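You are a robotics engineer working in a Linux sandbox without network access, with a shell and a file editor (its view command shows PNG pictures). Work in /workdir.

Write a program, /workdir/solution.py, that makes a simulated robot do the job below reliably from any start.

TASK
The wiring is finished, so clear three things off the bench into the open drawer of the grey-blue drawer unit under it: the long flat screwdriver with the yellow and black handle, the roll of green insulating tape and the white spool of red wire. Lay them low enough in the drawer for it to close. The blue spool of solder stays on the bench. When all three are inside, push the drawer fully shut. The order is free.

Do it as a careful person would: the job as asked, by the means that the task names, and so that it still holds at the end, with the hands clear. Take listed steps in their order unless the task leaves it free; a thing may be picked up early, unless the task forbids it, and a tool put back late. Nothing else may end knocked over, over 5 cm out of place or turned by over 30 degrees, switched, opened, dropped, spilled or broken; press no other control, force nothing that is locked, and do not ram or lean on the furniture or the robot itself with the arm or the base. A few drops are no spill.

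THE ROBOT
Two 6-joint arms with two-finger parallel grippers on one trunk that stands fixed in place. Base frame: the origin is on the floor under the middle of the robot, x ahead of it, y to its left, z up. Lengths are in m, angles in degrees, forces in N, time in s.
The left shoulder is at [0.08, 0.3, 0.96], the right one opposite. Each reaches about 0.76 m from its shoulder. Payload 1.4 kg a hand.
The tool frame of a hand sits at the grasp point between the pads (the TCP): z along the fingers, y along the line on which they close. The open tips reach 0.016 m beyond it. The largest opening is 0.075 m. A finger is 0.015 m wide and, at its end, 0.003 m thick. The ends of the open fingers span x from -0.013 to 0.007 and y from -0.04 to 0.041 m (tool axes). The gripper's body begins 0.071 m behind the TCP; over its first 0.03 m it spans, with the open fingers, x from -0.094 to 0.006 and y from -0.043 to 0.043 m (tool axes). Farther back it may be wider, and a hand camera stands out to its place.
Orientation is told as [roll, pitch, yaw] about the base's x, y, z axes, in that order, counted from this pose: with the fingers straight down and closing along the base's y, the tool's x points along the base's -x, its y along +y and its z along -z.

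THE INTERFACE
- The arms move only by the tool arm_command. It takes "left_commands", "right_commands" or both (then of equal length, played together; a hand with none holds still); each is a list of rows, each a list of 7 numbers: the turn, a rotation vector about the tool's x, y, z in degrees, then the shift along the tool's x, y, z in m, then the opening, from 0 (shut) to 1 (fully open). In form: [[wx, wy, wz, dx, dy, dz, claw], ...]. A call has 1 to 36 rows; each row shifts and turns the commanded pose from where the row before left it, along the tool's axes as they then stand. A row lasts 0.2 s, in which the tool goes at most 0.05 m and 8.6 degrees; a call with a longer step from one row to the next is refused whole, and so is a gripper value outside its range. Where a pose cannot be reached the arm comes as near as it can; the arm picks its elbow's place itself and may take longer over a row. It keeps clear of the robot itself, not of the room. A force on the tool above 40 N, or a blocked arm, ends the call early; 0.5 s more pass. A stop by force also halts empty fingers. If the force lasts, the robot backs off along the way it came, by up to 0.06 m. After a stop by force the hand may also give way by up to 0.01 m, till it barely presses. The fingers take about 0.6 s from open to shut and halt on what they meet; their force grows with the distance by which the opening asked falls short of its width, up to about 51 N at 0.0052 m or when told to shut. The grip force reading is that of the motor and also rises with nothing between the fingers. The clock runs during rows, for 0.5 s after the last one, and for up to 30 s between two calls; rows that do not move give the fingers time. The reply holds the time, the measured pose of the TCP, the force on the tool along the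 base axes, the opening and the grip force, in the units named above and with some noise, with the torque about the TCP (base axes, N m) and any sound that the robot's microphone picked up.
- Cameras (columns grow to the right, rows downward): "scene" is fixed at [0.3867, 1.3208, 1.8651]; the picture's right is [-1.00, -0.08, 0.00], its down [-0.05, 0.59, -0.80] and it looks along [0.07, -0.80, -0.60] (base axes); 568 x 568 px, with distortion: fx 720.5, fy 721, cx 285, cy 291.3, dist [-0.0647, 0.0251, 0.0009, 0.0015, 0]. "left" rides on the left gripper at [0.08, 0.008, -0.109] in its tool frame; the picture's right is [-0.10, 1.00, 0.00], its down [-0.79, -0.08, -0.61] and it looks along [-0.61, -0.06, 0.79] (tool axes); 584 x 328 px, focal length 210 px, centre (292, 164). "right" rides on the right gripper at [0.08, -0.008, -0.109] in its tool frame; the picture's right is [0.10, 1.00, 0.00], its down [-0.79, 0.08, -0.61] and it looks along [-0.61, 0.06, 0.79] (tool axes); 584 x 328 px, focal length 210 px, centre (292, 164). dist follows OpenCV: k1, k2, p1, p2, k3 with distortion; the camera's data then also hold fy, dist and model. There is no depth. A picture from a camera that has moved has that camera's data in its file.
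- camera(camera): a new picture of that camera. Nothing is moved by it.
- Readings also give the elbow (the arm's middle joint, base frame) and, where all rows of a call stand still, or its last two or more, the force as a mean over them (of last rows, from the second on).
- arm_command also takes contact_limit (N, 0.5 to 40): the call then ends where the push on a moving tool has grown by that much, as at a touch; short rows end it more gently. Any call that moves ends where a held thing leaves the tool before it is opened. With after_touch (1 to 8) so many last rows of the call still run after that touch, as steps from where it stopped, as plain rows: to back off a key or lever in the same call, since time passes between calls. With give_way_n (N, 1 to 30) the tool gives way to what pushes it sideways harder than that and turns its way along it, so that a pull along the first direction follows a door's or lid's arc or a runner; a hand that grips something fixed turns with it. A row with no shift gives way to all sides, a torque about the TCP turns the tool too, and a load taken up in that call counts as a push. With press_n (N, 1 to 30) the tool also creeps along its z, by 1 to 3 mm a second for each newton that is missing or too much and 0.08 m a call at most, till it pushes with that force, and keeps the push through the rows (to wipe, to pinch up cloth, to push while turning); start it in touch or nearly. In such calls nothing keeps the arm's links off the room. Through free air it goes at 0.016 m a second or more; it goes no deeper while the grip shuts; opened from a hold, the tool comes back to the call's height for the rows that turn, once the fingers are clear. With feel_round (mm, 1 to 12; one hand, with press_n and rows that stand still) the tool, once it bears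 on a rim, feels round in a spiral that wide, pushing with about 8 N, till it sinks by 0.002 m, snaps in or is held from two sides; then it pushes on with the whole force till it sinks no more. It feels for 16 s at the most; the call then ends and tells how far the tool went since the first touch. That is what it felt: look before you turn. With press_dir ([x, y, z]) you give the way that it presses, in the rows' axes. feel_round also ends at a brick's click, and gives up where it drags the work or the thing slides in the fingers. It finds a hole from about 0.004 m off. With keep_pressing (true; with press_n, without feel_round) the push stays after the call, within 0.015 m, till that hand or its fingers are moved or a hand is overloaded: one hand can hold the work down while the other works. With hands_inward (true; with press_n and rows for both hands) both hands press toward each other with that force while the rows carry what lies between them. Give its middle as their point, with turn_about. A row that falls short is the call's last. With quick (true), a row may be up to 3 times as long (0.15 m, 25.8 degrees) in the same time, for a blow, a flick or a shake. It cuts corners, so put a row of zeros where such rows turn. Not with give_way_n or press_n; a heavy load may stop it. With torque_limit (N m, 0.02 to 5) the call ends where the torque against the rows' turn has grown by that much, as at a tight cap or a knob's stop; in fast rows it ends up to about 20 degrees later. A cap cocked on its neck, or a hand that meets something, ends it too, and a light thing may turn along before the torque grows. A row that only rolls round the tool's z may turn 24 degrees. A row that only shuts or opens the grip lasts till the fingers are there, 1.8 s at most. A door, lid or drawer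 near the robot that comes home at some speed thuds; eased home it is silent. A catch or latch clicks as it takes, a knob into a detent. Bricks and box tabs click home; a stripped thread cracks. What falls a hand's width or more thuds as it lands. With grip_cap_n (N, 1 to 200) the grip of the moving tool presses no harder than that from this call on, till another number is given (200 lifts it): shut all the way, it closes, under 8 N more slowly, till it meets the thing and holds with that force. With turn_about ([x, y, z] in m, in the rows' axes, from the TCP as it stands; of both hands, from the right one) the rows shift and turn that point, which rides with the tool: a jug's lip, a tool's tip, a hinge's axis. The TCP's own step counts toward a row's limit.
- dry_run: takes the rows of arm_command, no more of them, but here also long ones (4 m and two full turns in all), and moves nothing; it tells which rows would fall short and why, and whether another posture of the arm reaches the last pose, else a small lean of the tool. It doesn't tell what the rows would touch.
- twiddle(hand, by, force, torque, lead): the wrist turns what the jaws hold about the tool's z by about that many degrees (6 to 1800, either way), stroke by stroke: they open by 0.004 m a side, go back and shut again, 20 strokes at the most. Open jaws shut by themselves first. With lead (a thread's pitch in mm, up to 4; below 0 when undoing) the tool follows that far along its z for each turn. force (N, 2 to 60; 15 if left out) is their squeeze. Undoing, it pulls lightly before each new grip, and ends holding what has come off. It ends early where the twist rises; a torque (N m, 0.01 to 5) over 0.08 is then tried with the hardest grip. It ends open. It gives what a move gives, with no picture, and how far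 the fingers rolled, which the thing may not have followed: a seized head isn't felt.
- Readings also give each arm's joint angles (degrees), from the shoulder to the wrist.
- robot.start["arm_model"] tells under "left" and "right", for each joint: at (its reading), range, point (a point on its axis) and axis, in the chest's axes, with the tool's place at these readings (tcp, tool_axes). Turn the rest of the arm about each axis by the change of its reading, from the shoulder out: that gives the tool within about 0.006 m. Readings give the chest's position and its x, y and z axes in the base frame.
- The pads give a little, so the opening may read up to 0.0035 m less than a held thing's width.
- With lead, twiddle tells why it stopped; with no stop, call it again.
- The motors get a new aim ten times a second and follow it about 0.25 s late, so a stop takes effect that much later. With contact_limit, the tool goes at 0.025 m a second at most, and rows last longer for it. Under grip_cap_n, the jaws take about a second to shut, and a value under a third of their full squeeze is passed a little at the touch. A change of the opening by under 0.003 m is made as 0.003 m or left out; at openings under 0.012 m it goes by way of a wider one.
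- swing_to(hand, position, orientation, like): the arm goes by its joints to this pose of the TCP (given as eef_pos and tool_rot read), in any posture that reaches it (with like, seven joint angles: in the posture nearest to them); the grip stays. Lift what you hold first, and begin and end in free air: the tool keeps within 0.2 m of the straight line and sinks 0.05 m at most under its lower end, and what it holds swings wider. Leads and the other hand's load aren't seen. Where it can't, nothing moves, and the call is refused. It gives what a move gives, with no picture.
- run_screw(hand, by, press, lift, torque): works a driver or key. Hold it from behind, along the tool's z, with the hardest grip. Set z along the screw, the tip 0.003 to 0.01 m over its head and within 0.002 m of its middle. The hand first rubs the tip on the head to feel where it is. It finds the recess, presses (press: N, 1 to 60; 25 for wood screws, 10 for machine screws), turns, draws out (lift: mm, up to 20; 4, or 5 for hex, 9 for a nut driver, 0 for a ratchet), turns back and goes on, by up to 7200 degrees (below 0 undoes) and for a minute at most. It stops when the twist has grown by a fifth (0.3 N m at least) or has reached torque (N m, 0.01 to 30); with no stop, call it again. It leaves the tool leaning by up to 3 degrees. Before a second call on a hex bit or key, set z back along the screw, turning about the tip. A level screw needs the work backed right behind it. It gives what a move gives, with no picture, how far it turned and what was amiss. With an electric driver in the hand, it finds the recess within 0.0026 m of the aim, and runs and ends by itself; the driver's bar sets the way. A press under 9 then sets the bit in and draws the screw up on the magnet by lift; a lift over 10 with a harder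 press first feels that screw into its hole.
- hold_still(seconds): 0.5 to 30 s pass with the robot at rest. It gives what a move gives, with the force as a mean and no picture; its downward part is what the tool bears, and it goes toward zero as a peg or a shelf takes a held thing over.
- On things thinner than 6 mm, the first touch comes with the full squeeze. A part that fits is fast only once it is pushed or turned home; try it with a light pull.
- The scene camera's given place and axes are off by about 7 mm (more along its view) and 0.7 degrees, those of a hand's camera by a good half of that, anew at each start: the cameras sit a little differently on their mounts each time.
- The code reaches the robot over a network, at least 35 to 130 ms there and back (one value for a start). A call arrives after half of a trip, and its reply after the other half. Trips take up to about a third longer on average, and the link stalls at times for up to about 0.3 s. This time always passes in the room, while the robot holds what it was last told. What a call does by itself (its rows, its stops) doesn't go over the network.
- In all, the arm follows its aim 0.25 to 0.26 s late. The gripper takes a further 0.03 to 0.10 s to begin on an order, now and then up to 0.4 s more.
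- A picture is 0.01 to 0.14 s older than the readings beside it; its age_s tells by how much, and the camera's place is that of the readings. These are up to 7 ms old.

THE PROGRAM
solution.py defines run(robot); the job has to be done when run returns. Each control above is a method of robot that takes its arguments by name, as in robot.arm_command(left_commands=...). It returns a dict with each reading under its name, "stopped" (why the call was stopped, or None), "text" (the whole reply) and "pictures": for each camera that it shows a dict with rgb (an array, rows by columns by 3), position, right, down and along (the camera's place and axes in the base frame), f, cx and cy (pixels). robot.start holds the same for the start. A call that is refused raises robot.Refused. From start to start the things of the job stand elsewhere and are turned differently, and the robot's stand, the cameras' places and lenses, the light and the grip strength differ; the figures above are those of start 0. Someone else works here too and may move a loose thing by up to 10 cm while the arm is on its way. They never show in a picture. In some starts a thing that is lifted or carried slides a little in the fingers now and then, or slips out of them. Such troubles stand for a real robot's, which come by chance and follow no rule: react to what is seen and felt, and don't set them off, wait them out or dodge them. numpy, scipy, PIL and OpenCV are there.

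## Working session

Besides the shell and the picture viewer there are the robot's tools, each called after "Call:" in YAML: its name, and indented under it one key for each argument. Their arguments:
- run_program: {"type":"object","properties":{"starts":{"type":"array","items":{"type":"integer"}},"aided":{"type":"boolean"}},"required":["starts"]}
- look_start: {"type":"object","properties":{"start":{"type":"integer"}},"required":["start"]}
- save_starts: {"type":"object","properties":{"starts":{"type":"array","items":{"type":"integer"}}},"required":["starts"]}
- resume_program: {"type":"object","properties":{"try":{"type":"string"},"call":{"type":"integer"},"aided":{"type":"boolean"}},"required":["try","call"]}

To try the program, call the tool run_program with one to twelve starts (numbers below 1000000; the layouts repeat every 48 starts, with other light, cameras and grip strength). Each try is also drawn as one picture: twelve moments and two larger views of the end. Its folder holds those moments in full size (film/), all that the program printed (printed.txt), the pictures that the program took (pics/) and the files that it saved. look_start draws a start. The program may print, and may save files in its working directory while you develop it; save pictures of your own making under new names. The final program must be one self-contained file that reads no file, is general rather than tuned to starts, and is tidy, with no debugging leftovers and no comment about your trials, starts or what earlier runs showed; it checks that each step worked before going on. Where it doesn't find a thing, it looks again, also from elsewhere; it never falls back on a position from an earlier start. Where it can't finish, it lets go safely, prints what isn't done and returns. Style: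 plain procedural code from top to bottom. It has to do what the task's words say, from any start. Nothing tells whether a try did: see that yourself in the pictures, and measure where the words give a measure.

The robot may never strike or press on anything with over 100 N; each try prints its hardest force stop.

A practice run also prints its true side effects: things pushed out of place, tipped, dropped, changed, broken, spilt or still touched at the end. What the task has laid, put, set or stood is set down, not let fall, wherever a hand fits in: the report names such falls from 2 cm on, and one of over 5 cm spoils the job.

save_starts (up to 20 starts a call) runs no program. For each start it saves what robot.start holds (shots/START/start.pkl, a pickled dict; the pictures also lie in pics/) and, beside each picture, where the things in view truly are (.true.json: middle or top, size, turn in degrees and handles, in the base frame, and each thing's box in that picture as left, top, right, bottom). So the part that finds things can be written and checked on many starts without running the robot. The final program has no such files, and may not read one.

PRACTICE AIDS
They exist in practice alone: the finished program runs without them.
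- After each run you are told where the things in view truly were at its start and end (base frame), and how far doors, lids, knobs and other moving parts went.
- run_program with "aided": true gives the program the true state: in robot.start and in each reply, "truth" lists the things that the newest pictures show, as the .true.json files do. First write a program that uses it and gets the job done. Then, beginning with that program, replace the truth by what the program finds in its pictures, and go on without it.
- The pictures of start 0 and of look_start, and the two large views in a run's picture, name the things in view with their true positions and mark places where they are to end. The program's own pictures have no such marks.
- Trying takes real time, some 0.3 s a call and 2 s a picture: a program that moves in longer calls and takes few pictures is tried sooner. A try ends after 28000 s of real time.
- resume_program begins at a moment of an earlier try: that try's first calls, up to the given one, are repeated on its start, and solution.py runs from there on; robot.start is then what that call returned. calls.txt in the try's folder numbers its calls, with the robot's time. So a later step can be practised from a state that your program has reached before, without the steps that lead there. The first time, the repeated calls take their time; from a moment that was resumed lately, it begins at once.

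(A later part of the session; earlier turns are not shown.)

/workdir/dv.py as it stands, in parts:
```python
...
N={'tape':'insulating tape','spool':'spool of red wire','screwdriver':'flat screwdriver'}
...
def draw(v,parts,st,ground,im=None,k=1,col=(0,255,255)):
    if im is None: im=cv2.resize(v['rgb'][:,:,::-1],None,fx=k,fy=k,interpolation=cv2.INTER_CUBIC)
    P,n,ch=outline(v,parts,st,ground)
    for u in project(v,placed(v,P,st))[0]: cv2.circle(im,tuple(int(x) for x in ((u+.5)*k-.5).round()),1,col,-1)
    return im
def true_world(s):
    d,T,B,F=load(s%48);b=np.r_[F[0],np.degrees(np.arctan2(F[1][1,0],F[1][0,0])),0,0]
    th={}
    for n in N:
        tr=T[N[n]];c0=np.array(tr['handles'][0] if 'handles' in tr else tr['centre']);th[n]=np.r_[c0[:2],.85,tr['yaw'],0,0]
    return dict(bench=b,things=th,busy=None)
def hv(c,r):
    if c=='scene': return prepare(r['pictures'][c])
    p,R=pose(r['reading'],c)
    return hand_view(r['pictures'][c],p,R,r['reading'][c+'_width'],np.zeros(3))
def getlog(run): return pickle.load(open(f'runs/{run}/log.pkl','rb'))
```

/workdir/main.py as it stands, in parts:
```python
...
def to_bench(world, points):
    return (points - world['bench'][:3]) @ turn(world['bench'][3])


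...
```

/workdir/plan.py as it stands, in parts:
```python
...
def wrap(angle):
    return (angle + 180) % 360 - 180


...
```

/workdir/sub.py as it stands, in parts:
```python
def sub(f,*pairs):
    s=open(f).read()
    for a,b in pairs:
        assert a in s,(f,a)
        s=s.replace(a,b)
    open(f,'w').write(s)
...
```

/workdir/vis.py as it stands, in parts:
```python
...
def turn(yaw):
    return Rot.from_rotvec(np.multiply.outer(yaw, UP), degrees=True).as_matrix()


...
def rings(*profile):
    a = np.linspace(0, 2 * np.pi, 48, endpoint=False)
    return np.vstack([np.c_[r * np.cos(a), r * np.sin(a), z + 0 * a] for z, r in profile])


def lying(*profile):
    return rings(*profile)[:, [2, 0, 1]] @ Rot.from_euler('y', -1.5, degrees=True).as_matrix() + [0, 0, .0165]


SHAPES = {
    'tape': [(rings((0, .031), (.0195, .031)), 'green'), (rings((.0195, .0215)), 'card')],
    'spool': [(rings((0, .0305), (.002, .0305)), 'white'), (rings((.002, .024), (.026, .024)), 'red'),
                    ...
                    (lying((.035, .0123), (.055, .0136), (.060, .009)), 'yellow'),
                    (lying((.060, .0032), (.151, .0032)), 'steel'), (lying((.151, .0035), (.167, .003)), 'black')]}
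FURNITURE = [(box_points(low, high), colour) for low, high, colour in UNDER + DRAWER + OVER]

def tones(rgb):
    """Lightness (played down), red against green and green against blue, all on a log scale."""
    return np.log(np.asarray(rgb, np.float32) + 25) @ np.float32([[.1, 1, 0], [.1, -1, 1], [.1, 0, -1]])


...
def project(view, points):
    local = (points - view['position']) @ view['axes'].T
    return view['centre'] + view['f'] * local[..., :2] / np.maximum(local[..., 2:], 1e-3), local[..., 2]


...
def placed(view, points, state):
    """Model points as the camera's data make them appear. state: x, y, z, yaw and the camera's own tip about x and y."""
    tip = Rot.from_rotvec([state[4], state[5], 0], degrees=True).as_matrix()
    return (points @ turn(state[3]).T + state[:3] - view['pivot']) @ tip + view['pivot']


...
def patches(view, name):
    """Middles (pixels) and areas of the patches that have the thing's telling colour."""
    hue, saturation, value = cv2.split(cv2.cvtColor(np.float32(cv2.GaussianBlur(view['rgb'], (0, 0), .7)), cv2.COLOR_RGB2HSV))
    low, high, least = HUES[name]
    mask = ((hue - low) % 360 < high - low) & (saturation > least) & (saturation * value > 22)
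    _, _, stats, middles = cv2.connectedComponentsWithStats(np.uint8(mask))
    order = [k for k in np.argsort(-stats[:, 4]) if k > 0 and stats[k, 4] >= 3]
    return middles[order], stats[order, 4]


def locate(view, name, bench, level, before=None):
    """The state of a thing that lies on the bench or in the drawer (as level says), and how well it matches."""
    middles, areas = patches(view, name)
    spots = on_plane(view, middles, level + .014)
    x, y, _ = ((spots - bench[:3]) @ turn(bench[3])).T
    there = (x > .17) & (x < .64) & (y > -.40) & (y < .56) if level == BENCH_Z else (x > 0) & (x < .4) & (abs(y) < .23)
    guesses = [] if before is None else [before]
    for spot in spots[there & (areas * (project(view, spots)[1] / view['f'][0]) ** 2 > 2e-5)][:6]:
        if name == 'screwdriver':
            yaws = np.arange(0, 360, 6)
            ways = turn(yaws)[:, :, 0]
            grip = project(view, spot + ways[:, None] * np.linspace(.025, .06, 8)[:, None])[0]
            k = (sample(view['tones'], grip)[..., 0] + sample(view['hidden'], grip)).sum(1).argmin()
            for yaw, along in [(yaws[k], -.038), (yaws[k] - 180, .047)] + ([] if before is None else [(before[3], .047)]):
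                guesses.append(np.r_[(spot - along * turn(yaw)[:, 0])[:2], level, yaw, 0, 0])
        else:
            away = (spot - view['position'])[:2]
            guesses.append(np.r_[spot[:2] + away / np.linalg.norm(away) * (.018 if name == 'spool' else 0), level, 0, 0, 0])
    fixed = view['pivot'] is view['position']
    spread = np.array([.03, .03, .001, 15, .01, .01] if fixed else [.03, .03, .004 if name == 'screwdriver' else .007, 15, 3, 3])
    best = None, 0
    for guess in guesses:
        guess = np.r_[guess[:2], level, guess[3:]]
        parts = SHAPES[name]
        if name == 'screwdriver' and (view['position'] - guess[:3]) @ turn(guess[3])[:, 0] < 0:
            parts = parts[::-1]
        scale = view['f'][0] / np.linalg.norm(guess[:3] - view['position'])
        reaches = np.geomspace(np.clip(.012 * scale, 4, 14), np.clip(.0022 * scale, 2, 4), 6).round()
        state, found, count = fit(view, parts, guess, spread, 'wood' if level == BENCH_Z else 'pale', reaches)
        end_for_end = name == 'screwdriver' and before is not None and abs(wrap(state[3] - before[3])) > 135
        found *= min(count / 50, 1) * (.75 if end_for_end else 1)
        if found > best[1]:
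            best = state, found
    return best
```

```bash
cd /workdir && cat act.py; cat harness.py drop.py
```

```text
def reading(world, hand):
    rotation = Rot.from_euler('xyz', world['reply'][hand + '_tool_rot'], degrees=True)
    return np.r_[world['reply'][hand + '_eef_pos'], rotation.as_euler('ZXY', degrees=True) * [1, 1, -1]]


def move(robot, world, hand, path, opening=None, step=.03, **options):
    """Moves the hand's aim to a pose or through several. False if it was stopped or fell short."""
    if opening is not None:
        world['claw'][hand] = opening / .075
    path = np.vstack([world['aim'][hand], path])
    legs = np.diff(path, axis=0)
    effort = np.r_[0, np.maximum(np.linalg.norm(legs[:, :3], axis=1) / step, abs(legs[:, 3:]).sum(1) / 7 + 1e-6).cumsum()]
    marks = np.linspace(0, effort[-1], int(effort[-1]) + 2)
    poses = np.stack([np.interp(marks, effort, column) for column in path.T], 1)
    R = axes(poses)
    rows = np.c_[Rot.from_matrix(R[:-1].transpose(0, 2, 1) @ R[1:]).as_rotvec(degrees=True),
                 np.einsum('nij,ni->nj', R[:-1], np.diff(poses[:, :3], axis=0)), np.full(len(R) - 1, world['claw'][hand])]
    for k in range(0, len(rows), 36):
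        world['reply'] = robot.arm_command(**{hand + '_commands': rows[k:k + 36].tolist()}, **options)
        if world['reply']['stopped'] or 'out of reach' in world['reply']['text']:
            world['aim'][hand] = reading(world, hand)
            return False
    world['aim'][hand] = path[-1]
    return True


def lag(world, hand):
    """How far the hand rests short of its aim."""
    return (world['aim'][hand] - reading(world, hand)) * [1, 1, 1, 0, 0, 0]


def reach(robot, world, hand, goal, step=.015, tolerance=.004):
    """Moves until the reading itself is at the goal."""
    for _ in range(3):
        if not move(robot, world, hand, goal + np.clip(lag(world, hand), -.02, .02), step=step):
            return False
        if np.linalg.norm((goal - reading(world, hand))[:3]) < tolerance:
            break
    return True


def travel(robot, world, hand, goal, opening):
    """Takes an empty hand through the free air above the bench's level, after the other one has made room."""
    if world['busy'] not in (None, hand):
        park(robot, world)
    world['busy'] = hand
    for _ in range(2):
        if np.any(abs(world['aim'][hand] - reading(world, hand)) > [.035, .035, .035, 5, 5, 5]):
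            world['aim'][hand] = reading(world, hand)
        if world['aim'][hand][2] < BENCH_Z:
            move(robot, world, hand, aloft(world['aim'][hand]))
        if move(robot, world, hand, route(world, hand, aloft(goal)), opening):
            return goal[2] >= CARRY_Z or move(robot, world, hand, goal)
    return False


def resting(hand):
    return np.r_[base(hand) + [.12, .26 * SIDE[hand], .03], 65 * SIDE[hand], 0, 0]


def park(robot, world):
    if world['busy']:
        travel(robot, world, world['busy'], resting(world['busy']), 0)
        world['busy'] = None


def look(robot, world, hand):
    """A picture from a hand, with the camera's place corrected by where the fingertips show in it."""
    picture = robot.camera(camera=hand)['pictures'][hand]
    pose, width = reading(world, hand), world['reply'][hand + '_width']
    mount, found = finger_offset(picture, pose[:3], axes(pose), width)
    found *= 1 if width > .05 else .9
    if found > world['mount'][hand][1]:
        world['mount'][hand] = mount, found
    return hand_view(picture, pose[:3], axes(pose), width, world['mount'][hand][0])


def overview(robot):
    return prepare(robot.camera(camera='scene')['pictures']['scene'])


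def shifted(name, a, b):
    """How far a thing has moved, a turn of the screwdriver counted in."""
    return np.linalg.norm((a - b)[:2]) + (.001 * abs(wrap(a[3] - b[3])) if name == 'screwdriver' else 0)


def sight(world, views, name, level=BENCH_Z):
    """Notes where a thing lies, averaged over the views that agree. Gives its state as seen, or None."""
    before = world['things'].get(name)
    fits = [locate(view, name, world['bench'], level, before) for view in views]
    best, found = max(fits, key=lambda f: f[1])
    expected = found > 0 and before is not None and shifted(name, best, before) < .045
    if found < (.4 if expected else .55 if level == BENCH_Z else .47):
        return None
    best[:3] = np.mean([state[:3] for state, other in fits if other > .8 * found and np.linalg.norm((state - best)[:2]) < .07], 0)
    world['things'][name] = np.r_[best[:2], level, best[3], 0, 0]
    return best


def survey(robot, world):
    """Finds the furniture and the things. False if the furniture isn't found."""
    for hand in SIDE:
        move(robot, world, hand, raised(world['aim'][hand], .08), 0)
    for ahead, aside, height in ((.30, .17, .97), (.26, .08, 1.0), (.34, .26, 1.02)):
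        near, wide = [], []
        for hand, side in SIDE.items():
            between = [.325, .39 * side, .98, 20 * side, 0, 0]
            move(robot, world, hand, [between, [.42, .22 * side, 1.10, -12 * side, 0, 25]])
            wide.append(look(robot, world, hand))
            move(robot, world, hand, [ahead, aside * side, height, -25 * side, 0, 0])
            near.append(look(robot, world, hand))
            move(robot, world, hand, [between, resting(hand)])
        scene = overview(robot)
        guesses = rough_furniture([scene] + near + wide)
        fits = [max((fit_furniture(view, guess) for guess in guesses), key=lambda f: f[1] * f[2]) for view in near]
        middles = np.array([state[:3] + .15 * turn(state[3])[:, 0] for state, _, _ in fits]) * [1, 1, 0]
        weights = np.array([(found * count) ** 2 * (found > .55) for _, found, count in fits])
        weights *= np.linalg.norm(middles - middles[weights.argmax()], axis=1) < .06
        if weights.any():
            break
    else:
        return False
    middle, yaw = np.average(middles, 0, weights), np.average([state[3] for state, _, _ in fits], 0, weights)
    state, found, _ = fit_furniture(scene, np.r_[middle - .15 * turn(yaw)[:, 0], yaw, 0, 0])
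    if found > .35 and abs(state[3] - yaw) < 8:
        yaw = state[3]
    world['bench'] = np.r_[middle - .15 * turn(yaw)[:, 0], yaw, 0, 0]
    for name in SHAPES:
        sight(world, [scene], name)
        sight(world, [scene] + near + wide, name)
    return True


def inspect(robot, world, name, spot):
    """Looks for a thing round a spot with a hand's camera. True if it is seen."""
    plan = plan_look(world, spot)
    if plan is None:
        return False
    travel(robot, world, *plan, 0)
    return sight(world, [look(robot, world, plan[0])], name, spot[2]) is not None


def search(robot, world, name, from_afar):
    """Looks for a thing on the bench and in the drawer, first with the scene camera if so asked."""
    if from_afar:
        park(robot, world)
        if sight(world, [overview(robot)], name) is not None:
            return
    for spot in [(.4, .06, BENCH_Z), (.4, .34, BENCH_Z), (.4, -.2, BENCH_Z), (.18, -.08, FLOOR_Z), (.18, .08, FLOOR_Z)]:
        if inspect(robot, world, name, to_room(world, np.array(spot))):
            return


def recheck(robot, world, hand, name):
    """Looks at a thing from near by. Gives its state as seen; if it is gone, it is forgotten."""
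    state = sight(world, [look(robot, world, hand)], name, world['things'][name][2])
    if state is None:
        del world['things'][name]
    return state


def pull_nearer(robot, world, name, plan):
    """Slides a thing toward the robot with the shut fingertips on its top, unless it has moved."""
    hand, planned, shift = plan['hand'], world['things'][name], plan['last'] - plan['first']
    back = -np.r_[turn(bearing(hand, planned)[0])[:, 0], 0, 0, 0]
    if not travel(robot, world, hand, raised(plan['first'] + .07 * back, .07), 0):
        return
    state = recheck(robot, world, hand, name)
    if state is None or shifted(name, state, planned) > .035:
        return
    reach(robot, world, hand, raised(plan['first'] + (state - planned) * [1, 1, .5, 0, 0, 0] + .015 * back, .03))
    state = recheck(robot, world, hand, name)
    if state is not None and shifted(name, state, planned) < .045:
        reach(robot, world, hand, raised(plan['first'] + (state - planned) * [1, 1, 1, 0, 0, 0], .008), .008)
        if move(robot, world, hand, raised(world['aim'][hand], -.028), step=.006):
            move(robot, world, hand, world['aim'][hand] + shift - (state - planned) * [1, 1, 0, 0, 0, 0], step=.008)
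            world['things'][name] = planned + shift
        move(robot, world, hand, raised(world['aim'][hand], .06), step=.012)
    move(robot, world, hand, raised(world['aim'][hand] + .05 * back, .04))
    if name in world['things']:
        recheck(robot, world, hand, name)


def holds(world, plan):
    return max(plan['width'] - .012, .0015) < world['reply'][plan['hand'] + '_width'] < plan['width'] + .009


def let_go(robot, world, hand, name):
    """Opens the fingers at a thing that lies on its support, draws them back and looks at it again."""
    move(robot, world, hand, raised(world['aim'][hand], .006), OPENING[name], step=.002)
    move(robot, world, hand, hovering(world['aim'][hand]), step=.02)
    recheck(robot, world, hand, name)


def take(robot, world, name, plan):
    """Closes in on a thing by sight and grips it. False if it has moved or the grip missed."""
    hand, planned = plan['hand'], world['things'][name]
    if not travel(robot, world, hand, hovering(plan['grasp']), plan['opening']):
        return False
    state = recheck(robot, world, hand, name)
    if state is None or shifted(name, state, planned) > .02:
        return False
    for stage, distance in enumerate((.035, 0, 0)):
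        goal = holding(state, plan['grasp'][3:] + [wrap(state[3] - planned[3]) * (name == 'screwdriver'), 0, 0], plan['along'])
        miss = (goal - reading(world, hand))[:3] @ axes(goal)
        if stage == 2 and (np.all(abs(miss) < [.006, .004, .006]) or lag(world, hand)[2] < -.016):
            break
        reach(robot, world, hand, backed(goal, distance), .01, .004 if distance else 1)
        seen = sight(world, [look(robot, world, hand)], name, planned[2])
        if seen is None and distance or seen is not None and shifted(name, seen, state) > .025:
            move(robot, world, hand, hovering(goal))
            return False
        state = state if seen is None else seen
    if lag(world, hand)[2] < -.017:
        move(robot, world, hand, raised(world['aim'][hand], -.015 - lag(world, hand)[2]))
    move(robot, world, hand, world['aim'][hand], 0, grip_cap_n=GRIP[name])
    if holds(world, plan):
        return True
    let_go(robot, world, hand, name)
    return False


def draw_nearer(robot, world, name, plan):
    """Draws the screwdriver over the bench by its shaft."""
    hand, goal = plan['hand'], world['things'][name] + plan['shift']
    if take(robot, world, name, plan):
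        eased = raised(reading(world, hand), .012)
        move(robot, world, hand, [eased, eased + (goal - world['things'][name]) * [1, 1, 0, 0, 0, 0]], step=.01)
        world['things'][name] = goal
        let_go(robot, world, hand, name)


def set_down(robot, world, hand, name, pose):
    """Lowers the held thing to about a pose until it is felt to rest, lets go and lifts the hand off it."""
    reach(robot, world, hand, raised(pose, .035))
    move(robot, world, hand, raised(world['aim'][hand], -.015), step=.006)
    free = lag(world, hand)[2]
    for _ in range(8):
        if not move(robot, world, hand, raised(world['aim'][hand], -.005)) or free - lag(world, hand)[2] > .005:
            break
    move(robot, world, hand, raised(world['aim'][hand], .008), min(WIDTH[name] + .014, .075), step=.002)
    move(robot, world, hand, raised(backed(world['aim'][hand], .015), .04), step=.01)


def carry(robot, world, hand, pose, load):
    """Takes a load to a pose: on a curve between two poses above the bench's level, else straight and slowly near a support."""
    heights = np.array([world['aim'][hand][2], pose[2]])
    if heights.min() > BENCH_Z + .05:
        return move(robot, world, hand, route(world, hand, pose, load), step=.02)
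    return move(robot, world, hand, pose, step=.025 if np.ptp(heights) > .15 else .012)


def store(robot, world, name, plan):
    """Carries the held thing into the drawer and sets it down. If it slips out or the way is barred, the hand goes back."""
    hand, way, grasp, state = plan['hand'], plan['way'], reading(world, plan['hand']), world['things'].pop(name)
    load = lain(name, state)
    load[:, :3] = (load[:, :3] - grasp[:3]) @ axes(grasp)
    out = [hovering(grasp), aloft(hovering(grasp))] if stored(state) else [raised(backed(grasp, .03), .042)]
    stops = out + list(way[:3])
    for k, pose in enumerate(stops):
        if not (carry(robot, world, hand, pose, load) and holds(world, plan)):
            for passed in stops[:k][::-1]:
                carry(robot, world, hand, passed, load)
            if holds(world, plan):
                set_down(robot, world, hand, name, grasp)
            move(robot, world, hand, hovering(grasp), OPENING[name], step=.015)
            sight(world, [look(robot, world, hand)], name, state[2])
            return
    set_down(robot, world, hand, name, way[3])
    world['things'][name] = plan['state']
    views = [look(robot, world, hand)]
    move(robot, world, hand, way[1], step=.015)
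    views.append(look(robot, world, hand))
    if sight(world, views, name, FLOOR_Z) is not None or inspect(robot, world, name, plan['state'][:3]):
        world['laid'].add(name)
    else:
        del world['things'][name]


def lay_again(robot, world, name):
    """Takes up a thing that has fallen into the drawer and lays it in its place. Where no hand fits in, it stays as it lies."""
    plan = best_storing(world, name)
    world['retakes'][name] += 1
    if plan is None or world['retakes'][name] > 4:
        world['laid'].add(name)
    elif take(robot, world, name, plan):
        store(robot, world, name, plan)


def shut_drawer(robot, world, hands):
    """Pushes the drawer's front until it goes no farther. True if its catch clicked or it stands where a shut drawer does."""
    plan, ahead = plan_push(world, hands), turn(world['bench'][3])[:, 0]
    if plan is None or not travel(robot, world, plan['hand'], plan['start'], 0):
        return False
    hand, clicked, usual = plan['hand'], False, .02
    if reach(robot, world, hand, plan['start']):
        stroke = line(plan['first'], plan['last'] - np.r_[.02 * ahead, 0, 0, 0], 8)
        for pose in [*stroke, *(stroke[-1] + np.outer(np.arange(1, 19) * .005, np.r_[ahead, 0, 0, 0]))]:
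            before = reading(world, hand)
            going = move(robot, world, hand, pose, step=.008)
            clicked = clicked or 'click' in world['reply']['text']
            behind, stalled = lag(world, hand)[:3] @ ahead, (reading(world, hand) - before)[:3] @ ahead < .002
            if not going or stalled and (clicked or behind > usual + .02) or behind > .07:
                break
            usual = usual if stalled else max(usual, min(behind, .04))
    short = (plan['last'] - reading(world, hand))[:3] @ ahead
    move(robot, world, hand, plan['start'], step=.02)
    return clicked or short < .012


def clear_one(robot, world, names):
    """Stores the thing that is easiest to store, or else brings one nearer, or else takes a closer look at them."""
    plans = {name: plan for name in names for plan in [best_storing(world, name)] if plan}
    merits = {name: plan['score'] + .002 * world['pulls'][name] for name, plan in plans.items()}
    name = max(merits, key=merits.get, default=None)
    if name is None or merits[name] < GOOD_PLAN:
        for other in sorted(names, key=lambda other: world['pulls'][other] // 4):
            ways = [plan for plan in (other == 'screwdriver' and plan_draw(world, other), plan_pull(world, other)) if plan]
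            if ways:
                world['pulls'][other] += 1
                plan = max(ways, key=lambda plan: plan['hand'] == world['busy'])
                return (draw_nearer if 'grasp' in plan else pull_nearer)(robot, world, other, plan)
    if name is None:
        for other in names:
            if not inspect(robot, world, other, world['things'][other][:3]):
                del world['things'][other]
    elif take(robot, world, name, plans[name]):
        store(robot, world, name, plans[name])


def run(robot):
    world = dict(reply=robot.start, things={}, laid=set(), busy=None, pulls=dict.fromkeys(SHAPES, 0), retakes=dict.fromkeys(SHAPES, 0), claw=dict.fromkeys(SIDE, 1),
                 mount=dict.fromkeys(SIDE, (np.zeros(3), .4)))
    world['aim'] = {hand: reading(world, hand) for hand in SIDE}
    if not survey(robot, world):
        print('Not done: the drawer was not found, so nothing was moved.')
        return
    searches = dict.fromkeys(SHAPES, 0)
    for _ in range(40):
        for name in SHAPES:
            if name not in world['things'] and searches[name] < 4:
                searches[name] += 1
                search(robot, world, name, searches[name] % 2)
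        waiting = [name for name in world['things'] if name not in world['laid']]
        fallen = [name for name in waiting if stored(world['things'][name])]
        if fallen:
            lay_again(robot, world, fallen[0])
        elif waiting:
            clear_one(robot, world, waiting)
    missing = [name for name in SHAPES if name not in world['things'] or not stored(world['things'][name])]
    if missing:
        print('Not done: the drawer stays open, as it lacks the ' + ' and the '.join(missing) + '.')
    elif not any(shut_drawer(robot, world, hands) for hands in (SIDE, ['right'], ['left'])):
        print('Not done: all three things are in the drawer, but it did not shut fully.')
    park(robot, world)


# ---------------- development harness
import pickle, time, traceback
_L=[];_T=[];_depth=[0];_W=[None];_truth={}
_N={'tape':'insulating tape','spool':'spool of red wire','screwdriver':'flat screwdriver'}
def _f(x):
    if isinstance(x,np.ndarray):
        if x.shape==(6,): return '['+' '.join(f'{v:.3f}' for v in x[:3])+' '+' '.join(f'{v:.0f}' for v in x[3:])+']'
        return str(x.round(3).tolist()) if x.size<7 else f'<{x.shape}>'
    if isinstance(x,dict): return '' if 'aim' in x else 'view' if 'tones' in x else '{'+' '.join(f'{k}:{_f(v)}' for k,v in x.items())+'}'
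    if isinstance(x,(float,np.floating)): return f'{x:.3f}'
    if isinstance(x,(list,tuple)): return '('+','.join(_f(v) for v in x[:5])+')'
    return '' if isinstance(x,_Proxy) else str(x)
def _log(s): _T.append('  '*_depth[0]+s)
class _Proxy:
    def __init__(s,r): s._r=r;s.start=r.start;s.Refused=r.Refused;s.n=0
    def __getattr__(s,name):
        def call(**kw):
            r=getattr(s._r,name)(**kw);s.n+=1
            for t in r.get('truth') or []: _truth[t['name']]=t
            if name=='camera':
                c=kw['camera'];_L.append((f'{len(_L)} {_stack[-1]}',c,dict(pictures=r['pictures'],truth=r.get('truth') or [],reading={k:v for k,v in _W[0]['reply'].items() if k not in('pictures','text')})));_log(f'#{s.n} picture {len(_L)-1} {c}')
            elif name!='dry_run':
                h=kw.get('hand') or ('left' if 'left_commands' in kw else 'right');s.last=(h,r)
                extra=[l for l in r['text'].split('\n') if not l.startswith(('time_s','left_','right_','chest')) and 'joints allow' not in l and 'stops so far' not in l]
                if extra: _log(f'#{s.n} >> {extra}')
            return r
        return call
_stack=['run']
def _wrap(name,quiet=False):
    g=globals()[name]
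    def w(*a,**k):
        for x in a:
            if isinstance(x,dict) and 'aim' in x: _W[0]=x
        if not quiet: _log(f'{name} '+' '.join(filter(None,map(_f,a))));_depth[0]+=1;_stack.append(name+' '+' '.join(x for x in a if isinstance(x,str)))
        t=time.process_time()
        try: r=g(*a,**k)
        finally:
            if not quiet: _depth[0]-=1;_stack.pop()
        if name in('move','set_fingers'):
            W,h=a[1],a[2];rp=W['reply'];d=reading(W,h)-W['aim'][h]
            _log(f"#{a[0].n} t{rp['time_s']} {h[0]} {name[:4]} {_f(W['aim'][h])} off {(d[:3]*1000).round().astype(int).tolist()} {d[3:].round().astype(int).tolist()} F{np.round(rp[h+'_force']).astype(int).tolist()} w{rp[h+'_width']*1000:.1f} g{rp[h+'_grasp_force']:.0f} elb{rp[h+'_joint angles'][3]:.0f}"+('' if r in(True,None) else ' STOPPED'))
        elif name=='locate':
            tr=_truth.get(_N[a[1]]);e=''
            if tr and r[0] is not None:
                c=np.array(tr['handles'][0] if 'handles' in tr else tr['centre']);c[2]=.85 if tr['centre'][2]>.7 else .503;e=f" err {((r[0][:3]-c)*1000).round().astype(int).tolist()}"+(f" {wrap(r[0][3]-tr['yaw']):.0f}" if 'handles' in tr else '')+(f" tilt{tr['tilt']}" if tr['tilt'] else '')
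            if r[1]>.3: _log(f'see {a[1]} {_f(r)}{e}')
        elif quiet: _log(f'{name} '+' '.join(x for x in a if isinstance(x,str))+f' -> {_f(r)} ({time.process_time()-t:.1f}s)')
        else: _log(f'-> {_f(r)}')
        return r
    globals()[name]=w
for _n in ('move','locate','best_storing','plan_pull','plan_draw','plan_push'): _wrap(_n,True)
for _n in ('survey','take','store','pull_nearer','shut_drawer','park','search','inspect','draw_nearer','set_down','lay_again'):
    if _n in globals(): _wrap(_n)
_run=run
def run(robot):
    try: _run(_Proxy(robot))
    except Exception: _log(traceback.format_exc());print(traceback.format_exc()[-600:])
    finally:
        if _W[0]: _log('bench '+_f(_W[0].get('bench'))+' mount '+_f(_W[0]['mount']))
        open('trace.txt','w').write('\n'.join(_T)+'\n');pickle.dump(_L,open('log.pkl','wb'))

# forced drops, to exercise the recovery
_carry,_store=carry,store;_now=[None];_rng=[None]
def store(robot,world,name,plan):
    _now[0]=name
    if _rng[0] is None: _rng[0]=np.random.default_rng(int(robot.start['pictures']['scene']['rgb'].sum())%100000+_SEED)
    return _store(robot,world,name,plan)
def carry(robot,world,hand,pose,load):
    if _now[0] in _DROP and abs(pose[2]-CARRY_Z)<1e-6 and world['aim'][hand][2]>.9:
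        _DROP.remove(_now[0]);p=route(world,hand,pose,load);k=int(len(p)*_rng[0].uniform(*_SPAN))
        move(robot,world,hand,p[:k+1],step=.02)
        q=p[min(k+2,len(p)-1)]
        move(robot,world,hand,q,min(WIDTH[_now[0]]+.02,.075),step=.02);move(robot,world,hand,q,0);_log('FORCED DROP');return False
    return _carry(robot,world,hand,pose,load)
```

```bash
cd /workdir && ls -d tries/* 2>/dev/null | tail -5; ls; cat summ.py; cat seg.sh
```

```text
act.py
act_old.py
after.txt
along0.pkl
along1.pkl
before.txt
brief.sh
common.py
devlib.py
drop.py
dv.py
exp.py
fit0.py
flip.pkl
grip0.py
harness.py
head.py
k1.py
kin.py
main.py
mk.sh
mkdrop.sh
o0.txt
o1.txt
osc.py
p1.py
p2.py
p3.py
p4.py
p5.py
p6.py
p7.py
pick.py
pics
plan.py
plan2.py
runs
seg.sh
sh2.py
sh3.py
sh4.py
shots
showlog.py
solution.py
st1.py
start0
sub.py
summ.py
t1.py
t2.py
t20.py
t21.py
t22.py
t23.py
t24.py
t25.py
t3.py
t30.py
t31.py
t32.py
t33.py
t34.py
t35.py
t4.py
t5.py
t6.py
t7.py
t8.py
tab.py
tab2.py
tr.sh
vis.py
from dv import *
import sys,re
for run in sorted(glob.glob('runs/'+sys.argv[1]+'_*'),key=lambda r:int(r.split('start')[1])):
    s=int(run.split('start')[1]);w=true_world(s);o=[];notes=[];cur='';ws=[]
    for l in open(run+'/trace.txt'):
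        m=re.match(r'(lay_again|draw_nearer|take|pull_nearer|search|inspect|store|shut_drawer) ?(\w*)',l)
        if m: cur=m[1];o.append({'lay_again':'L','draw_nearer':'W','take':'T','pull_nearer':'P','search':'?','inspect':'I','store':'S','shut_drawer':'D'}[cur]+m[2][:2]);ws=[]
        if o and l.startswith('-> False'): o[-1]+='x'
        if '>>' in l and 'click' not in l: notes.append((o or ['-'])[-1]+' '+l.strip()[:125])
        if o and 'click' in l: o[-1]+='c'
        m=re.search(r' w([\d.]+) g(\d+)',l)
        if m and cur=='store' and int(m[2])>10:
            ws.append(float(m[1]))
            if abs(ws[-1]-ws[0])>1.5 and '~' not in o[-1]: o[-1]+=f'~{ws[0]}>{ws[-1]}'
        if 'Error' in l: notes.append(l)
    T={}
    for t,c,r in getlog(run[5:]):
        if 'shut' not in t: T.update({x['name']:x for x in r['truth']})
    e=[]
    for n in N:
        if N[n] in T:
            x=T[N[n]];c=np.array(x['handles'][0] if 'handles' in x else x['centre']);st=np.r_[c[:2],.503,x['yaw'],0,0]
            B=lain(n,st);B[4:,3]=np.minimum(B[4:,3],.004 if n[1]=="c" else 1);g=gap(B,obstacles(dict(bench=w["bench"],things={}))[0])
            e.append(f"{n[:2]} z{x['centre'][2]*1000:.0f} gap{g*1000:.0f}")
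    bl=[l for l in open(run+'/trace.txt') if l.startswith('bench')]
    if bl and '[' in bl[0][:8]:
        b=np.array(bl[0].split('[')[1].split(']')[0].split(),float);d=(b-w['bench'])
        e.append(f"bench {d[0]*1000:.0f},{d[1]*1000:.0f},{d[3]:.0f}")
    print(s,' '.join(o),'|',', '.join(e))
    for n in notes[:6]: print('     ',n)
# sh seg.sh RUN pattern nth count : compact trace from the nth match on
n=$(grep -n "$2" runs/$1/trace.txt | sed -n "$3p" | cut -d: -f1)
sed -n "$n,\$p" runs/$1/trace.txt | grep -v -e '-> None$' | sed -e 's/way:<(4, 6)> //' -e 's/0\.\([0-9][0-9][0-9]\)/\1/g' -e 's/, / /g' -e 's/^ *//' | cut -c1-160 | head -$4
```

```bash
cd /workdir && sh seg.sh 020_start144 "lay_again" 1 45 | cut -c1-140; echo; grep -c . runs/020_start147/trace.txt;  sh seg.sh 020_start147 "lay_again" 1 12 | cut -c1-140; ls runs/020_start144
```

```text
lay_again tape
best_storing tape -> {score:037 clear:023 hand:left along:0 width:062 opening:075 grasp:[425 065 522 -80 0 25] state:[431 078 503 -100 0 0]}
take tape {score:037 clear:023 hand:left along:0 width:062 opening:075 grasp:[425 065 522 -80 0 25] state:[431 078 503 -100 0 0]}
#58 t117.0 l move [424 123 925 -60 0 40] off [-2 1 -6] [0 0 0] F[-4 2 -2] w0.0 g15 elb112
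#59 t118.9 l move [419 099 925 -80 0 25] off [0 1 1] [1 0 1] F[-6 4 -2] w75.1 g0 elb90
#60 t121.7 l move [419 099 615 -80 0 25] off [-1 1 4] [0 0 0] F[-4 2 2] w75.1 g0 elb103
#61 picture 19 left
see tape ([422 063 500 4 -1 -1],904) err [-2 -6 -3]
#62 t124.0 l move [420 079 547 -80 0 25] off [2 1 3] [0 0 0] F[-3 3 4] w75.1 g0 elb92
#63 picture 20 left
see tape ([420 063 502 -4 -0 -1],911) err [-4 -6 -1]
#64 t125.6 l move [417 064 518 -80 0 25] off [3 1 4] [0 0 0] F[-3 3 5] w75.1 g0 elb86
#65 picture 21 left
see tape ([418 060 501 2 0 -1],814) err [-6 -9 -2]
#66 t127.1 l move [417 064 518 -80 0 25] off [6 -1 5] [0 0 1] F[-1 2 2] w61.3 g24 elb85
-> True
store tape {score:037 clear:023 hand:left along:0 width:062 opening:075 grasp:[425 065 522 -80 0 25] state:[431 078 503 -100 0 0]}
#67 t129.5 l move [416 097 615 -80 0 26] off [-1 0 -6] [0 0 -1] F[2 -2 -5] w61.3 g25 elb103
#68 t132.7 l move [416 097 925 -80 0 26] off [0 1 -10] [0 -1 -1] F[-3 2 -5] w61.3 g24 elb91
#69 t133.9 l move [401 081 925 -100 0 25] off [1 2 0] [1 0 0] F[-2 2 0] w61.3 g24 elb86
#70 t137.1 l move [401 081 615 -100 0 25] off [0 2 2] [0 0 0] F[-6 2 4] w61.3 g25 elb100
#71 t138.9 l move [432 081 563 -100 0 25] off [2 0 1] [0 1 0] F[-4 0 4] w61.3 g24 elb85
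set_down left tape [432 081 522 -100 0 25]
#72 t139.7 l move [430 081 556 -100 0 25] off [1 0 1] [0 0 0] F[-3 1 3] w61.3 g25 elb84
#73 t140.9 l move [430 081 541 -100 0 25] off [0 1 1] [0 0 -1] F[-5 2 6] w61.3 g24 elb82
#74 t141.7 l move [430 081 536 -100 0 25] off [0 0 2] [0 0 -1] F[-3 1 4] w61.3 g24 elb81
#75 t142.4 l move [430 081 531 -100 0 25] off [2 -1 2] [0 0 0] F[-4 2 3] w61.3 g24 elb80
#76 t143.2 l move [430 081 526 -100 0 25] off [0 0 2] [0 0 -1] F[-2 2 3] w61.3 g24 elb79
#77 t144.0 l move [430 081 521 -100 0 25] off [0 0 2] [0 0 0] F[-4 1 4] w61.3 g24 elb78
#78 t144.8 l move [430 081 516 -100 0 25] off [5 -3 6] [0 1 0] F[-3 1 4] w61.3 g24 elb77
#79 t146.3 l move [430 081 524 -100 0 25] off [5 -2 -1] [0 1 0] F[6 -3 -6] w74.8 g0 elb78
#80 t148.1 l move [431 088 577 -100 0 25] off [-2 0 -6] [0 0 0] F[3 -2 -3] w75.1 g0 elb87
#81 picture 22 left
#82 t149.6 l move [401 081 615 -100 0 25] off [-2 2 -6] [0 -1 0] F[4 0 -4] w75.1 g0 elb99
#83 picture 23 left
see tape ([430 079 502 -0 -1 -1],885) err [-3 -3 -1]
see tape ([429 078 500 -95 -1 -1],845) err [-4 -4 -3]
best_storing spool -> {score:035 clear:019 hand:right along:0 width:061 opening:075 grasp:[632 -228 869 10 0 35] state:[430 -122 503 90 0 -0
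best_storing screwdriver -> {score:028 clear:017 hand:left along:012 width:032 opening:056 grasp:[602 149 869 68 -20 15] state:[476 -062 503
take spool {score:035 clear:019 hand:right along:0 width:061 opening:075 grasp:[632 -228 869 10 0 35] state:[430 -122 503 90 0 -0]}
park 
#84 t154.9 l move [401 081 925 -100 0 25] off [-2 0 -6] [0 -1 0] F[-1 1 -3] w75.1 g0 elb86
#85 t161.2 l move [180 560 990 65 0 0] off [2 -3 -1] [-1 0 0] F[-2 -7 -4] w0.0 g30 elb89
#86 t165.7 r move [587 -236 955 10 0 35] off [-1 1 1] [0 0 0] F[-10 -1 -3] w75.1 g0 elb68
#87 picture 24 right

261
lay_again tape
best_storing tape -> {score:039 clear:022 hand:left along:0 width:062 opening:075 grasp:[355 031 522 -80 0 15] state:[360 029 503 -90 0 0]} 
take tape {score:039 clear:022 hand:left along:0 width:062 opening:075 grasp:[355 031 522 -80 0 15] state:[360 029 503 -90 0 0]}
#47 t106.1 l move [354 075 925 -60 0 40] off [-1 1 -8] [0 0 -1] F[1 1 -4] w0.0 g12 elb124
#48 t108.4 l move [351 051 925 -80 0 15] off [-1 2 0] [1 0 1] F[-6 6 -2] w74.9 g0 elb91
#49 t111.2 l move [351 051 619 -80 0 15] off [-1 0 3] [0 0 0] F[-3 3 4] w74.9 g0 elb106
#50 picture 15 left
see tape ([352 031 494 3 -1 -2],791) err [-1 4 -9]
#51 t113.6 l move [352 042 543 -80 0 15] off [2 0 2] [0 0 0] F[-2 3 4] w74.9 g0 elb94
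#52 picture 16 left
see tape ([353 031 496 0 -1 -2],797) err [0 4 -7]
#53 t115.2 l move [352 033 513 -80 0 15] off [1 0 6] [0 -1 0] F[-4 4 10] w74.9 g0 elb88
calls.txt
film
film.png
log.pkl
pics
printed.txt
solution.py
trace.txt
```

```bash
cd /workdir && cat dv.py sub.py pick.py; python - <<'E'
from dv import *
w=true_world(70)
for k,(t,c,r) in enumerate(getlog('019_start70')):
    for x in r['truth']:
        if x['name']==N['spool']: print(k,t,c,to_bench(w,np.array(x['centre'])).round(3),x['yaw'],x['tilt'],x.get('size'))
print(w['bench'])
E
```

```text
from common import *
import glob,time
exec(open('main.py').read())
N={'tape':'insulating tape','spool':'spool of red wire','screwdriver':'flat screwdriver'}
def logs(pat='runs/009_start*'):
    for f in sorted(glob.glob(pat)):
        try: L=pickle.load(open(f+'/log.pkl','rb'))
        except Exception as e: continue
        s=int(f.split('start')[-1]);_,T0,_,F=load(s%48)
        for t,c,r in L:
            T=dict(T0);T.update({x['name']:x for x in r.get('truth',[])})
            yield s,t,c,r,T,F
def pose(r,h):
    return np.array(r[h+'_eef_pos']),Rot.from_euler('xyz',r[h+'_tool_rot'],degrees=True).as_matrix()@DOWN
def draw(v,parts,st,ground,im=None,k=1,col=(0,255,255)):
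    if im is None: im=cv2.resize(v['rgb'][:,:,::-1],None,fx=k,fy=k,interpolation=cv2.INTER_CUBIC)
    P,n,ch=outline(v,parts,st,ground)
    for u in project(v,placed(v,P,st))[0]: cv2.circle(im,tuple(int(x) for x in ((u+.5)*k-.5).round()),1,col,-1)
    return im
def true_world(s):
    d,T,B,F=load(s%48);b=np.r_[F[0],np.degrees(np.arctan2(F[1][1,0],F[1][0,0])),0,0]
    th={}
    for n in N:
        tr=T[N[n]];c0=np.array(tr['handles'][0] if 'handles' in tr else tr['centre']);th[n]=np.r_[c0[:2],.85,tr['yaw'],0,0]
    return dict(bench=b,things=th,busy=None)
def hv(c,r):
    if c=='scene': return prepare(r['pictures'][c])
    p,R=pose(r['reading'],c)
    return hand_view(r['pictures'][c],p,R,r['reading'][c+'_width'],np.zeros(3))
def getlog(run): return pickle.load(open(f'runs/{run}/log.pkl','rb'))
def sub(f,*pairs):
    s=open(f).read()
    for a,b in pairs:
        assert a in s,(f,a)
        s=s.replace(a,b)
    open(f,'w').write(s)
def between(f,a,b,new):
    s=open(f).read();i=s.index(a);j=s.index(b,i+1) if b else len(s)
    open(f,'w').write(s[:i]+new+s[j:])
# python pick.py RUN i j k ... -> pics/a.jpg
import sys
from common import *
ims=[]
for a in sys.argv[1:]:
    if not a.isdigit(): L=pickle.load(open('runs/'+a+'/log.pkl','rb'));continue
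    tag,c,r=L[int(a)];im=r['pictures'][c]['rgb'][:,:,::-1].copy()
    if c=='scene': im=cv2.resize(im[120:448],(584,328))
    cv2.putText(im,tag,(5,20),0,.7,(0,0,255),2);ims.append(im)
sheet(ims,3,'pics/a.jpg')
0 0 survey  left [ 0.446 -0.121  0.864] -24.0 0 [0.062, 0.059, 0.028]
1 1 survey  left [ 0.446 -0.121  0.864] -24.0 0 [0.062, 0.059, 0.028]
2 2 survey  right [ 0.446 -0.121  0.864] -24.0 0 [0.062, 0.059, 0.028]
3 3 survey  right [ 0.446 -0.121  0.864] -24.0 0 [0.062, 0.059, 0.028]
4 4 survey  scene [ 0.446 -0.121  0.864] -24.0 0 [0.062, 0.059, 0.028]
5 5 take tape left [ 0.446 -0.121  0.864] -24.0 0 [0.062, 0.059, 0.028]
6 6 take tape left [ 0.446 -0.121  0.864] -24.0 0 [0.062, 0.059, 0.028]
7 7 take tape left [ 0.446 -0.121  0.864] -24.0 0 [0.062, 0.059, 0.028]
8 8 store tape left [ 0.446 -0.121  0.864] -24.0 0 [0.062, 0.059, 0.028]
9 9 store tape left [ 0.446 -0.121  0.864] -24.0 0 [0.062, 0.059, 0.028]
10 10 pull_nearer spool right [ 0.446 -0.121  0.864] -24.0 0 [0.062, 0.059, 0.028]
11 11 pull_nearer spool right [ 0.498 -0.115  0.864] -19.0 0 [0.062, 0.059, 0.028]
12 12 pull_nearer spool right [ 0.498 -0.115  0.864] -19.0 0 [0.062, 0.059, 0.028]
13 13 pull_nearer spool right [ 0.498 -0.115  0.864] -19.0 0 [0.062, 0.059, 0.028]
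14 14 pull_nearer spool right [ 0.498 -0.115  0.864] -19.0 0 [0.062, 0.059, 0.028]
15 15 pull_nearer spool right [ 0.381 -0.129  0.864] -19.0 0 [0.062, 0.059, 0.028]
16 16 take spool right [ 0.381 -0.129  0.864] -19.0 0 [0.062, 0.059, 0.028]
17 17 take spool right [ 0.381 -0.129  0.864] -19.0 0 [0.062, 0.059, 0.028]
18 18 take spool right [ 0.381 -0.129  0.864] -19.0 0 [0.062, 0.059, 0.028]
19 19 store spool right [ 0.106 -0.12   0.532] 110.0 90 [0.062, 0.059, 0.028]
20 20 search spool scene [ 0.106 -0.12   0.532] 110.0 90 [0.062, 0.059, 0.028]
21 21 inspect spool left [ 0.106 -0.12   0.532] 110.0 90 [0.062, 0.059, 0.028]
22 22 inspect spool left [ 0.106 -0.12   0.532] 110.0 90 [0.062, 0.059, 0.028]
23 23 inspect spool right [ 0.106 -0.12   0.532] 110.0 90 [0.062, 0.059, 0.028]
24 24 inspect spool left [ 0.106 -0.12   0.532] 110.0 90 [0.062, 0.059, 0.028]
25 25 inspect spool left [ 0.106 -0.12   0.532] 110.0 90 [0.062, 0.059, 0.028]
26 26 pull_nearer screwdriver left [ 0.106 -0.12   0.532] 110.0 90 [0.062, 0.059, 0.028]
27 27 pull_nearer screwdriver left [ 0.106 -0.12   0.532] 110.0 90 [0.062, 0.059, 0.028]
28 28 pull_nearer screwdriver left [ 0.106 -0.12   0.532] 110.0 90 [0.062, 0.059, 0.028]
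29 29 inspect spool left [ 0.106 -0.12   0.532] 110.0 90 [0.062, 0.059, 0.028]
30 30 inspect spool left [ 0.106 -0.12   0.532] 110.0 90 [0.062, 0.059, 0.028]
31 31 inspect spool right [ 0.106 -0.12   0.532] 110.0 90 [0.062, 0.059, 0.028]
32 32 inspect spool left [ 0.106 -0.12   0.532] 110.0 90 [0.062, 0.059, 0.028]
33 33 inspect spool left [ 0.106 -0.12   0.532] 110.0 90 [0.062, 0.059, 0.028]
34 34 take screwdriver left [ 0.106 -0.12   0.532] 110.0 90 [0.062, 0.059, 0.028]
35 35 take screwdriver left [ 0.106 -0.12   0.532] 110.0 90 [0.062, 0.059, 0.028]
36 36 take screwdriver left [ 0.106 -0.12   0.532] 110.0 90 [0.062, 0.059, 0.028]
37 37 take screwdriver left [ 0.106 -0.12   0.532] 110.0 90 [0.062, 0.059, 0.028]
38 38 store screwdriver left [ 0.106 -0.12   0.532] 110.0 90 [0.062, 0.059, 0.028]
39 39 store screwdriver left [ 0.106 -0.12   0.532] 110.0 90 [0.062, 0.059, 0.028]
40 40 search spool scene [ 0.106 -0.12   0.532] 110.0 90 [0.062, 0.059, 0.028]
41 41 inspect spool left [ 0.106 -0.12   0.532] 110.0 90 [0.062, 0.059, 0.028]
42 42 inspect spool left [ 0.106 -0.12   0.532] 110.0 90 [0.062, 0.059, 0.028]
43 43 inspect spool right [ 0.106 -0.12   0.532] 110.0 90 [0.062, 0.059, 0.028]
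44 44 inspect spool left [ 0.106 -0.12   0.532] 110.0 90 [0.062, 0.059, 0.028]
45 45 inspect spool left [ 0.106 -0.12   0.532] 110.0 90 [0.062, 0.059, 0.028]
46 46 inspect spool left [ 0.106 -0.12   0.532] 110.0 90 [0.062, 0.059, 0.028]
47 47 inspect spool left [ 0.106 -0.12   0.532] 110.0 90 [0.062, 0.059, 0.028]
48 48 inspect spool right [ 0.106 -0.12   0.532] 110.0 90 [0.062, 0.059, 0.028]
49 49 inspect spool left [ 0.106 -0.12   0.532] 110.0 90 [0.062, 0.059, 0.028]
50 50 inspect spool left [ 0.106 -0.12   0.532] 110.0 90 [0.062, 0.059, 0.028]
[ 0.275 -0.07   0.     0.     0.     0.   ]
```

```bash
cd /workdir && mkdir -p bak1 && cp head.py vis.py plan.py plan2.py act.py bak1/ && python - <<'E'
from sub import *
sub('vis.py',
("SHAPES = {\n", '''def rolling(*profile):
    return rings(*profile)[:, [2, 0, 1]] + [0, 0, .031]


SHAPES = {
'''),
("""(lying((.151, .0035), (.167, .003)), 'black')]}""", """(lying((.151, .0035), (.167, .003)), 'black')],
    'tape on edge': [(rolling((-.0097, .0215)), 'card'), (rolling((-.0097, .031), (.0097, .031)), 'green'),
                     (rolling((.0097, .0215)), 'card')],
    'spool on edge': [(rolling((-.014, .008)), 'steel'), (rolling((-.014, .0305), (-.012, .0305)), 'white'),
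                      (rolling((-.012, .024), (.012, .024)), 'red'),
                      (rolling((.012, .0305), (.014, .0305)), 'white'), (rolling((.014, .008)), 'steel')]}
FORMS = {'tape': ['tape', 'tape on edge'], 'spool': ['spool', 'spool on edge'], 'screwdriver': ['screwdriver']}
FLAT = ('tape', 'spool')"""),
("def tones(rgb):", '''def thing(name):
    return name.split()[0]


def tones(rgb):'''),
("HUES[name]", "HUES[thing(name)]"),
("level + .014)", "level + (.014 if name in FORMS else .04))"),
("""        else:
            away = (spot - view['position'])[:2]
            guesses.append(np.r_[spot[:2] + away / np.linalg.norm(away) * (.018 if name == 'spool' else 0), level, 0, 0, 0])
""","""        elif name in FLAT:
            away = (spot - view['position'])[:2]
            guesses.append(np.r_[spot[:2] + away / np.linalg.norm(away) * (.018 if name == 'spool' else 0), level, 0, 0, 0])
        else:
            guesses += [np.r_[spot[:2], level, yaw, 0, 0] for yaw in range(0, 180, 20)]
"""),
("if name == 'screwdriver' and (view['position']", "if name not in FLAT and (view['position']"),
("""        if found > best[1]:
""","""        if name not in FORMS and before is not None:
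            state[3] = before[3] + wrap(2 * (state[3] - before[3])) / 2
        if found > best[1]:
"""))
E
sh mk.sh; cat > t36.py <<'E'
from dv import *
import sys
run,name=sys.argv[1:3];s=int(run.split('start')[1]);w=true_world(s);ims=[]
for k in map(int,sys.argv[3:]):
    t,c,r=getlog(run)[k];v=hv(c,r);tr=[x for x in r['truth'] if x['name']==N[name]]
    level=.85 if tr and tr[0]['centre'][2]>.7 else .503
    o=[]
    for n in FORMS[name]:
        st,f=locate(v,n,w['bench'],level)
        o.append(f"{n} {f:.2f} "+('' if st is None or not tr else f"err {((st[:2]-tr[0]['centre'][:2])*1000).round()} yaw {st[3]:.0f}"))
    print(k,c,' | '.join(o), tr and (tr[0]['yaw'],tr[0]['tilt']))
    if st is not None:
        parts=SHAPES[n][::1 if (v['position']-st[:3])@turn(st[3])[:,0]>0 else -1]
        im=draw(v,parts,st,'pale',k=3);u=(project(v,placed(v,st[None,:3]*0+[0,0,.03],st))[0][0]*3).astype(int)
        im=cv2.copyMakeBorder(im,200,200,200,200,0);ims.append(im[max(u[1]+50,0):max(u[1]+50,0)+300,max(u[0]+50,0):max(u[0]+50,0)+300])
ims=[i for i in ims if i.shape[:2]==(300,300)]
if ims: cv2.imwrite('pics/a.jpg',np.hstack(ims))
E
python t36.py 019_start70 spool 19 24 25 32 33 44 45
```

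```text
19 right spool 0.00  | spool on edge 0.00  (110.0, 90)
24 left spool 0.30 err [ -2. -96.] yaw 0 | spool on edge 0.73 err [ -3. -18.] yaw 23 (110.0, 90)
25 left spool 0.00  | spool on edge 0.56 err [  7. -65.] yaw 15 (110.0, 90)
32 left spool 0.23 err [  -2. -112.] yaw -6 | spool on edge 0.74 err [ -3. -17.] yaw 24 (110.0, 90)
33 left spool 0.00  | spool on edge 0.00  (110.0, 90)
44 left spool 0.22 err [  2. -96.] yaw 1 | spool on edge 0.76 err [ -2. -20.] yaw 24 (110.0, 90)
45 left spool 0.00  | spool on edge 0.61 err [  5. -49.] yaw 13 (110.0, 90)
```

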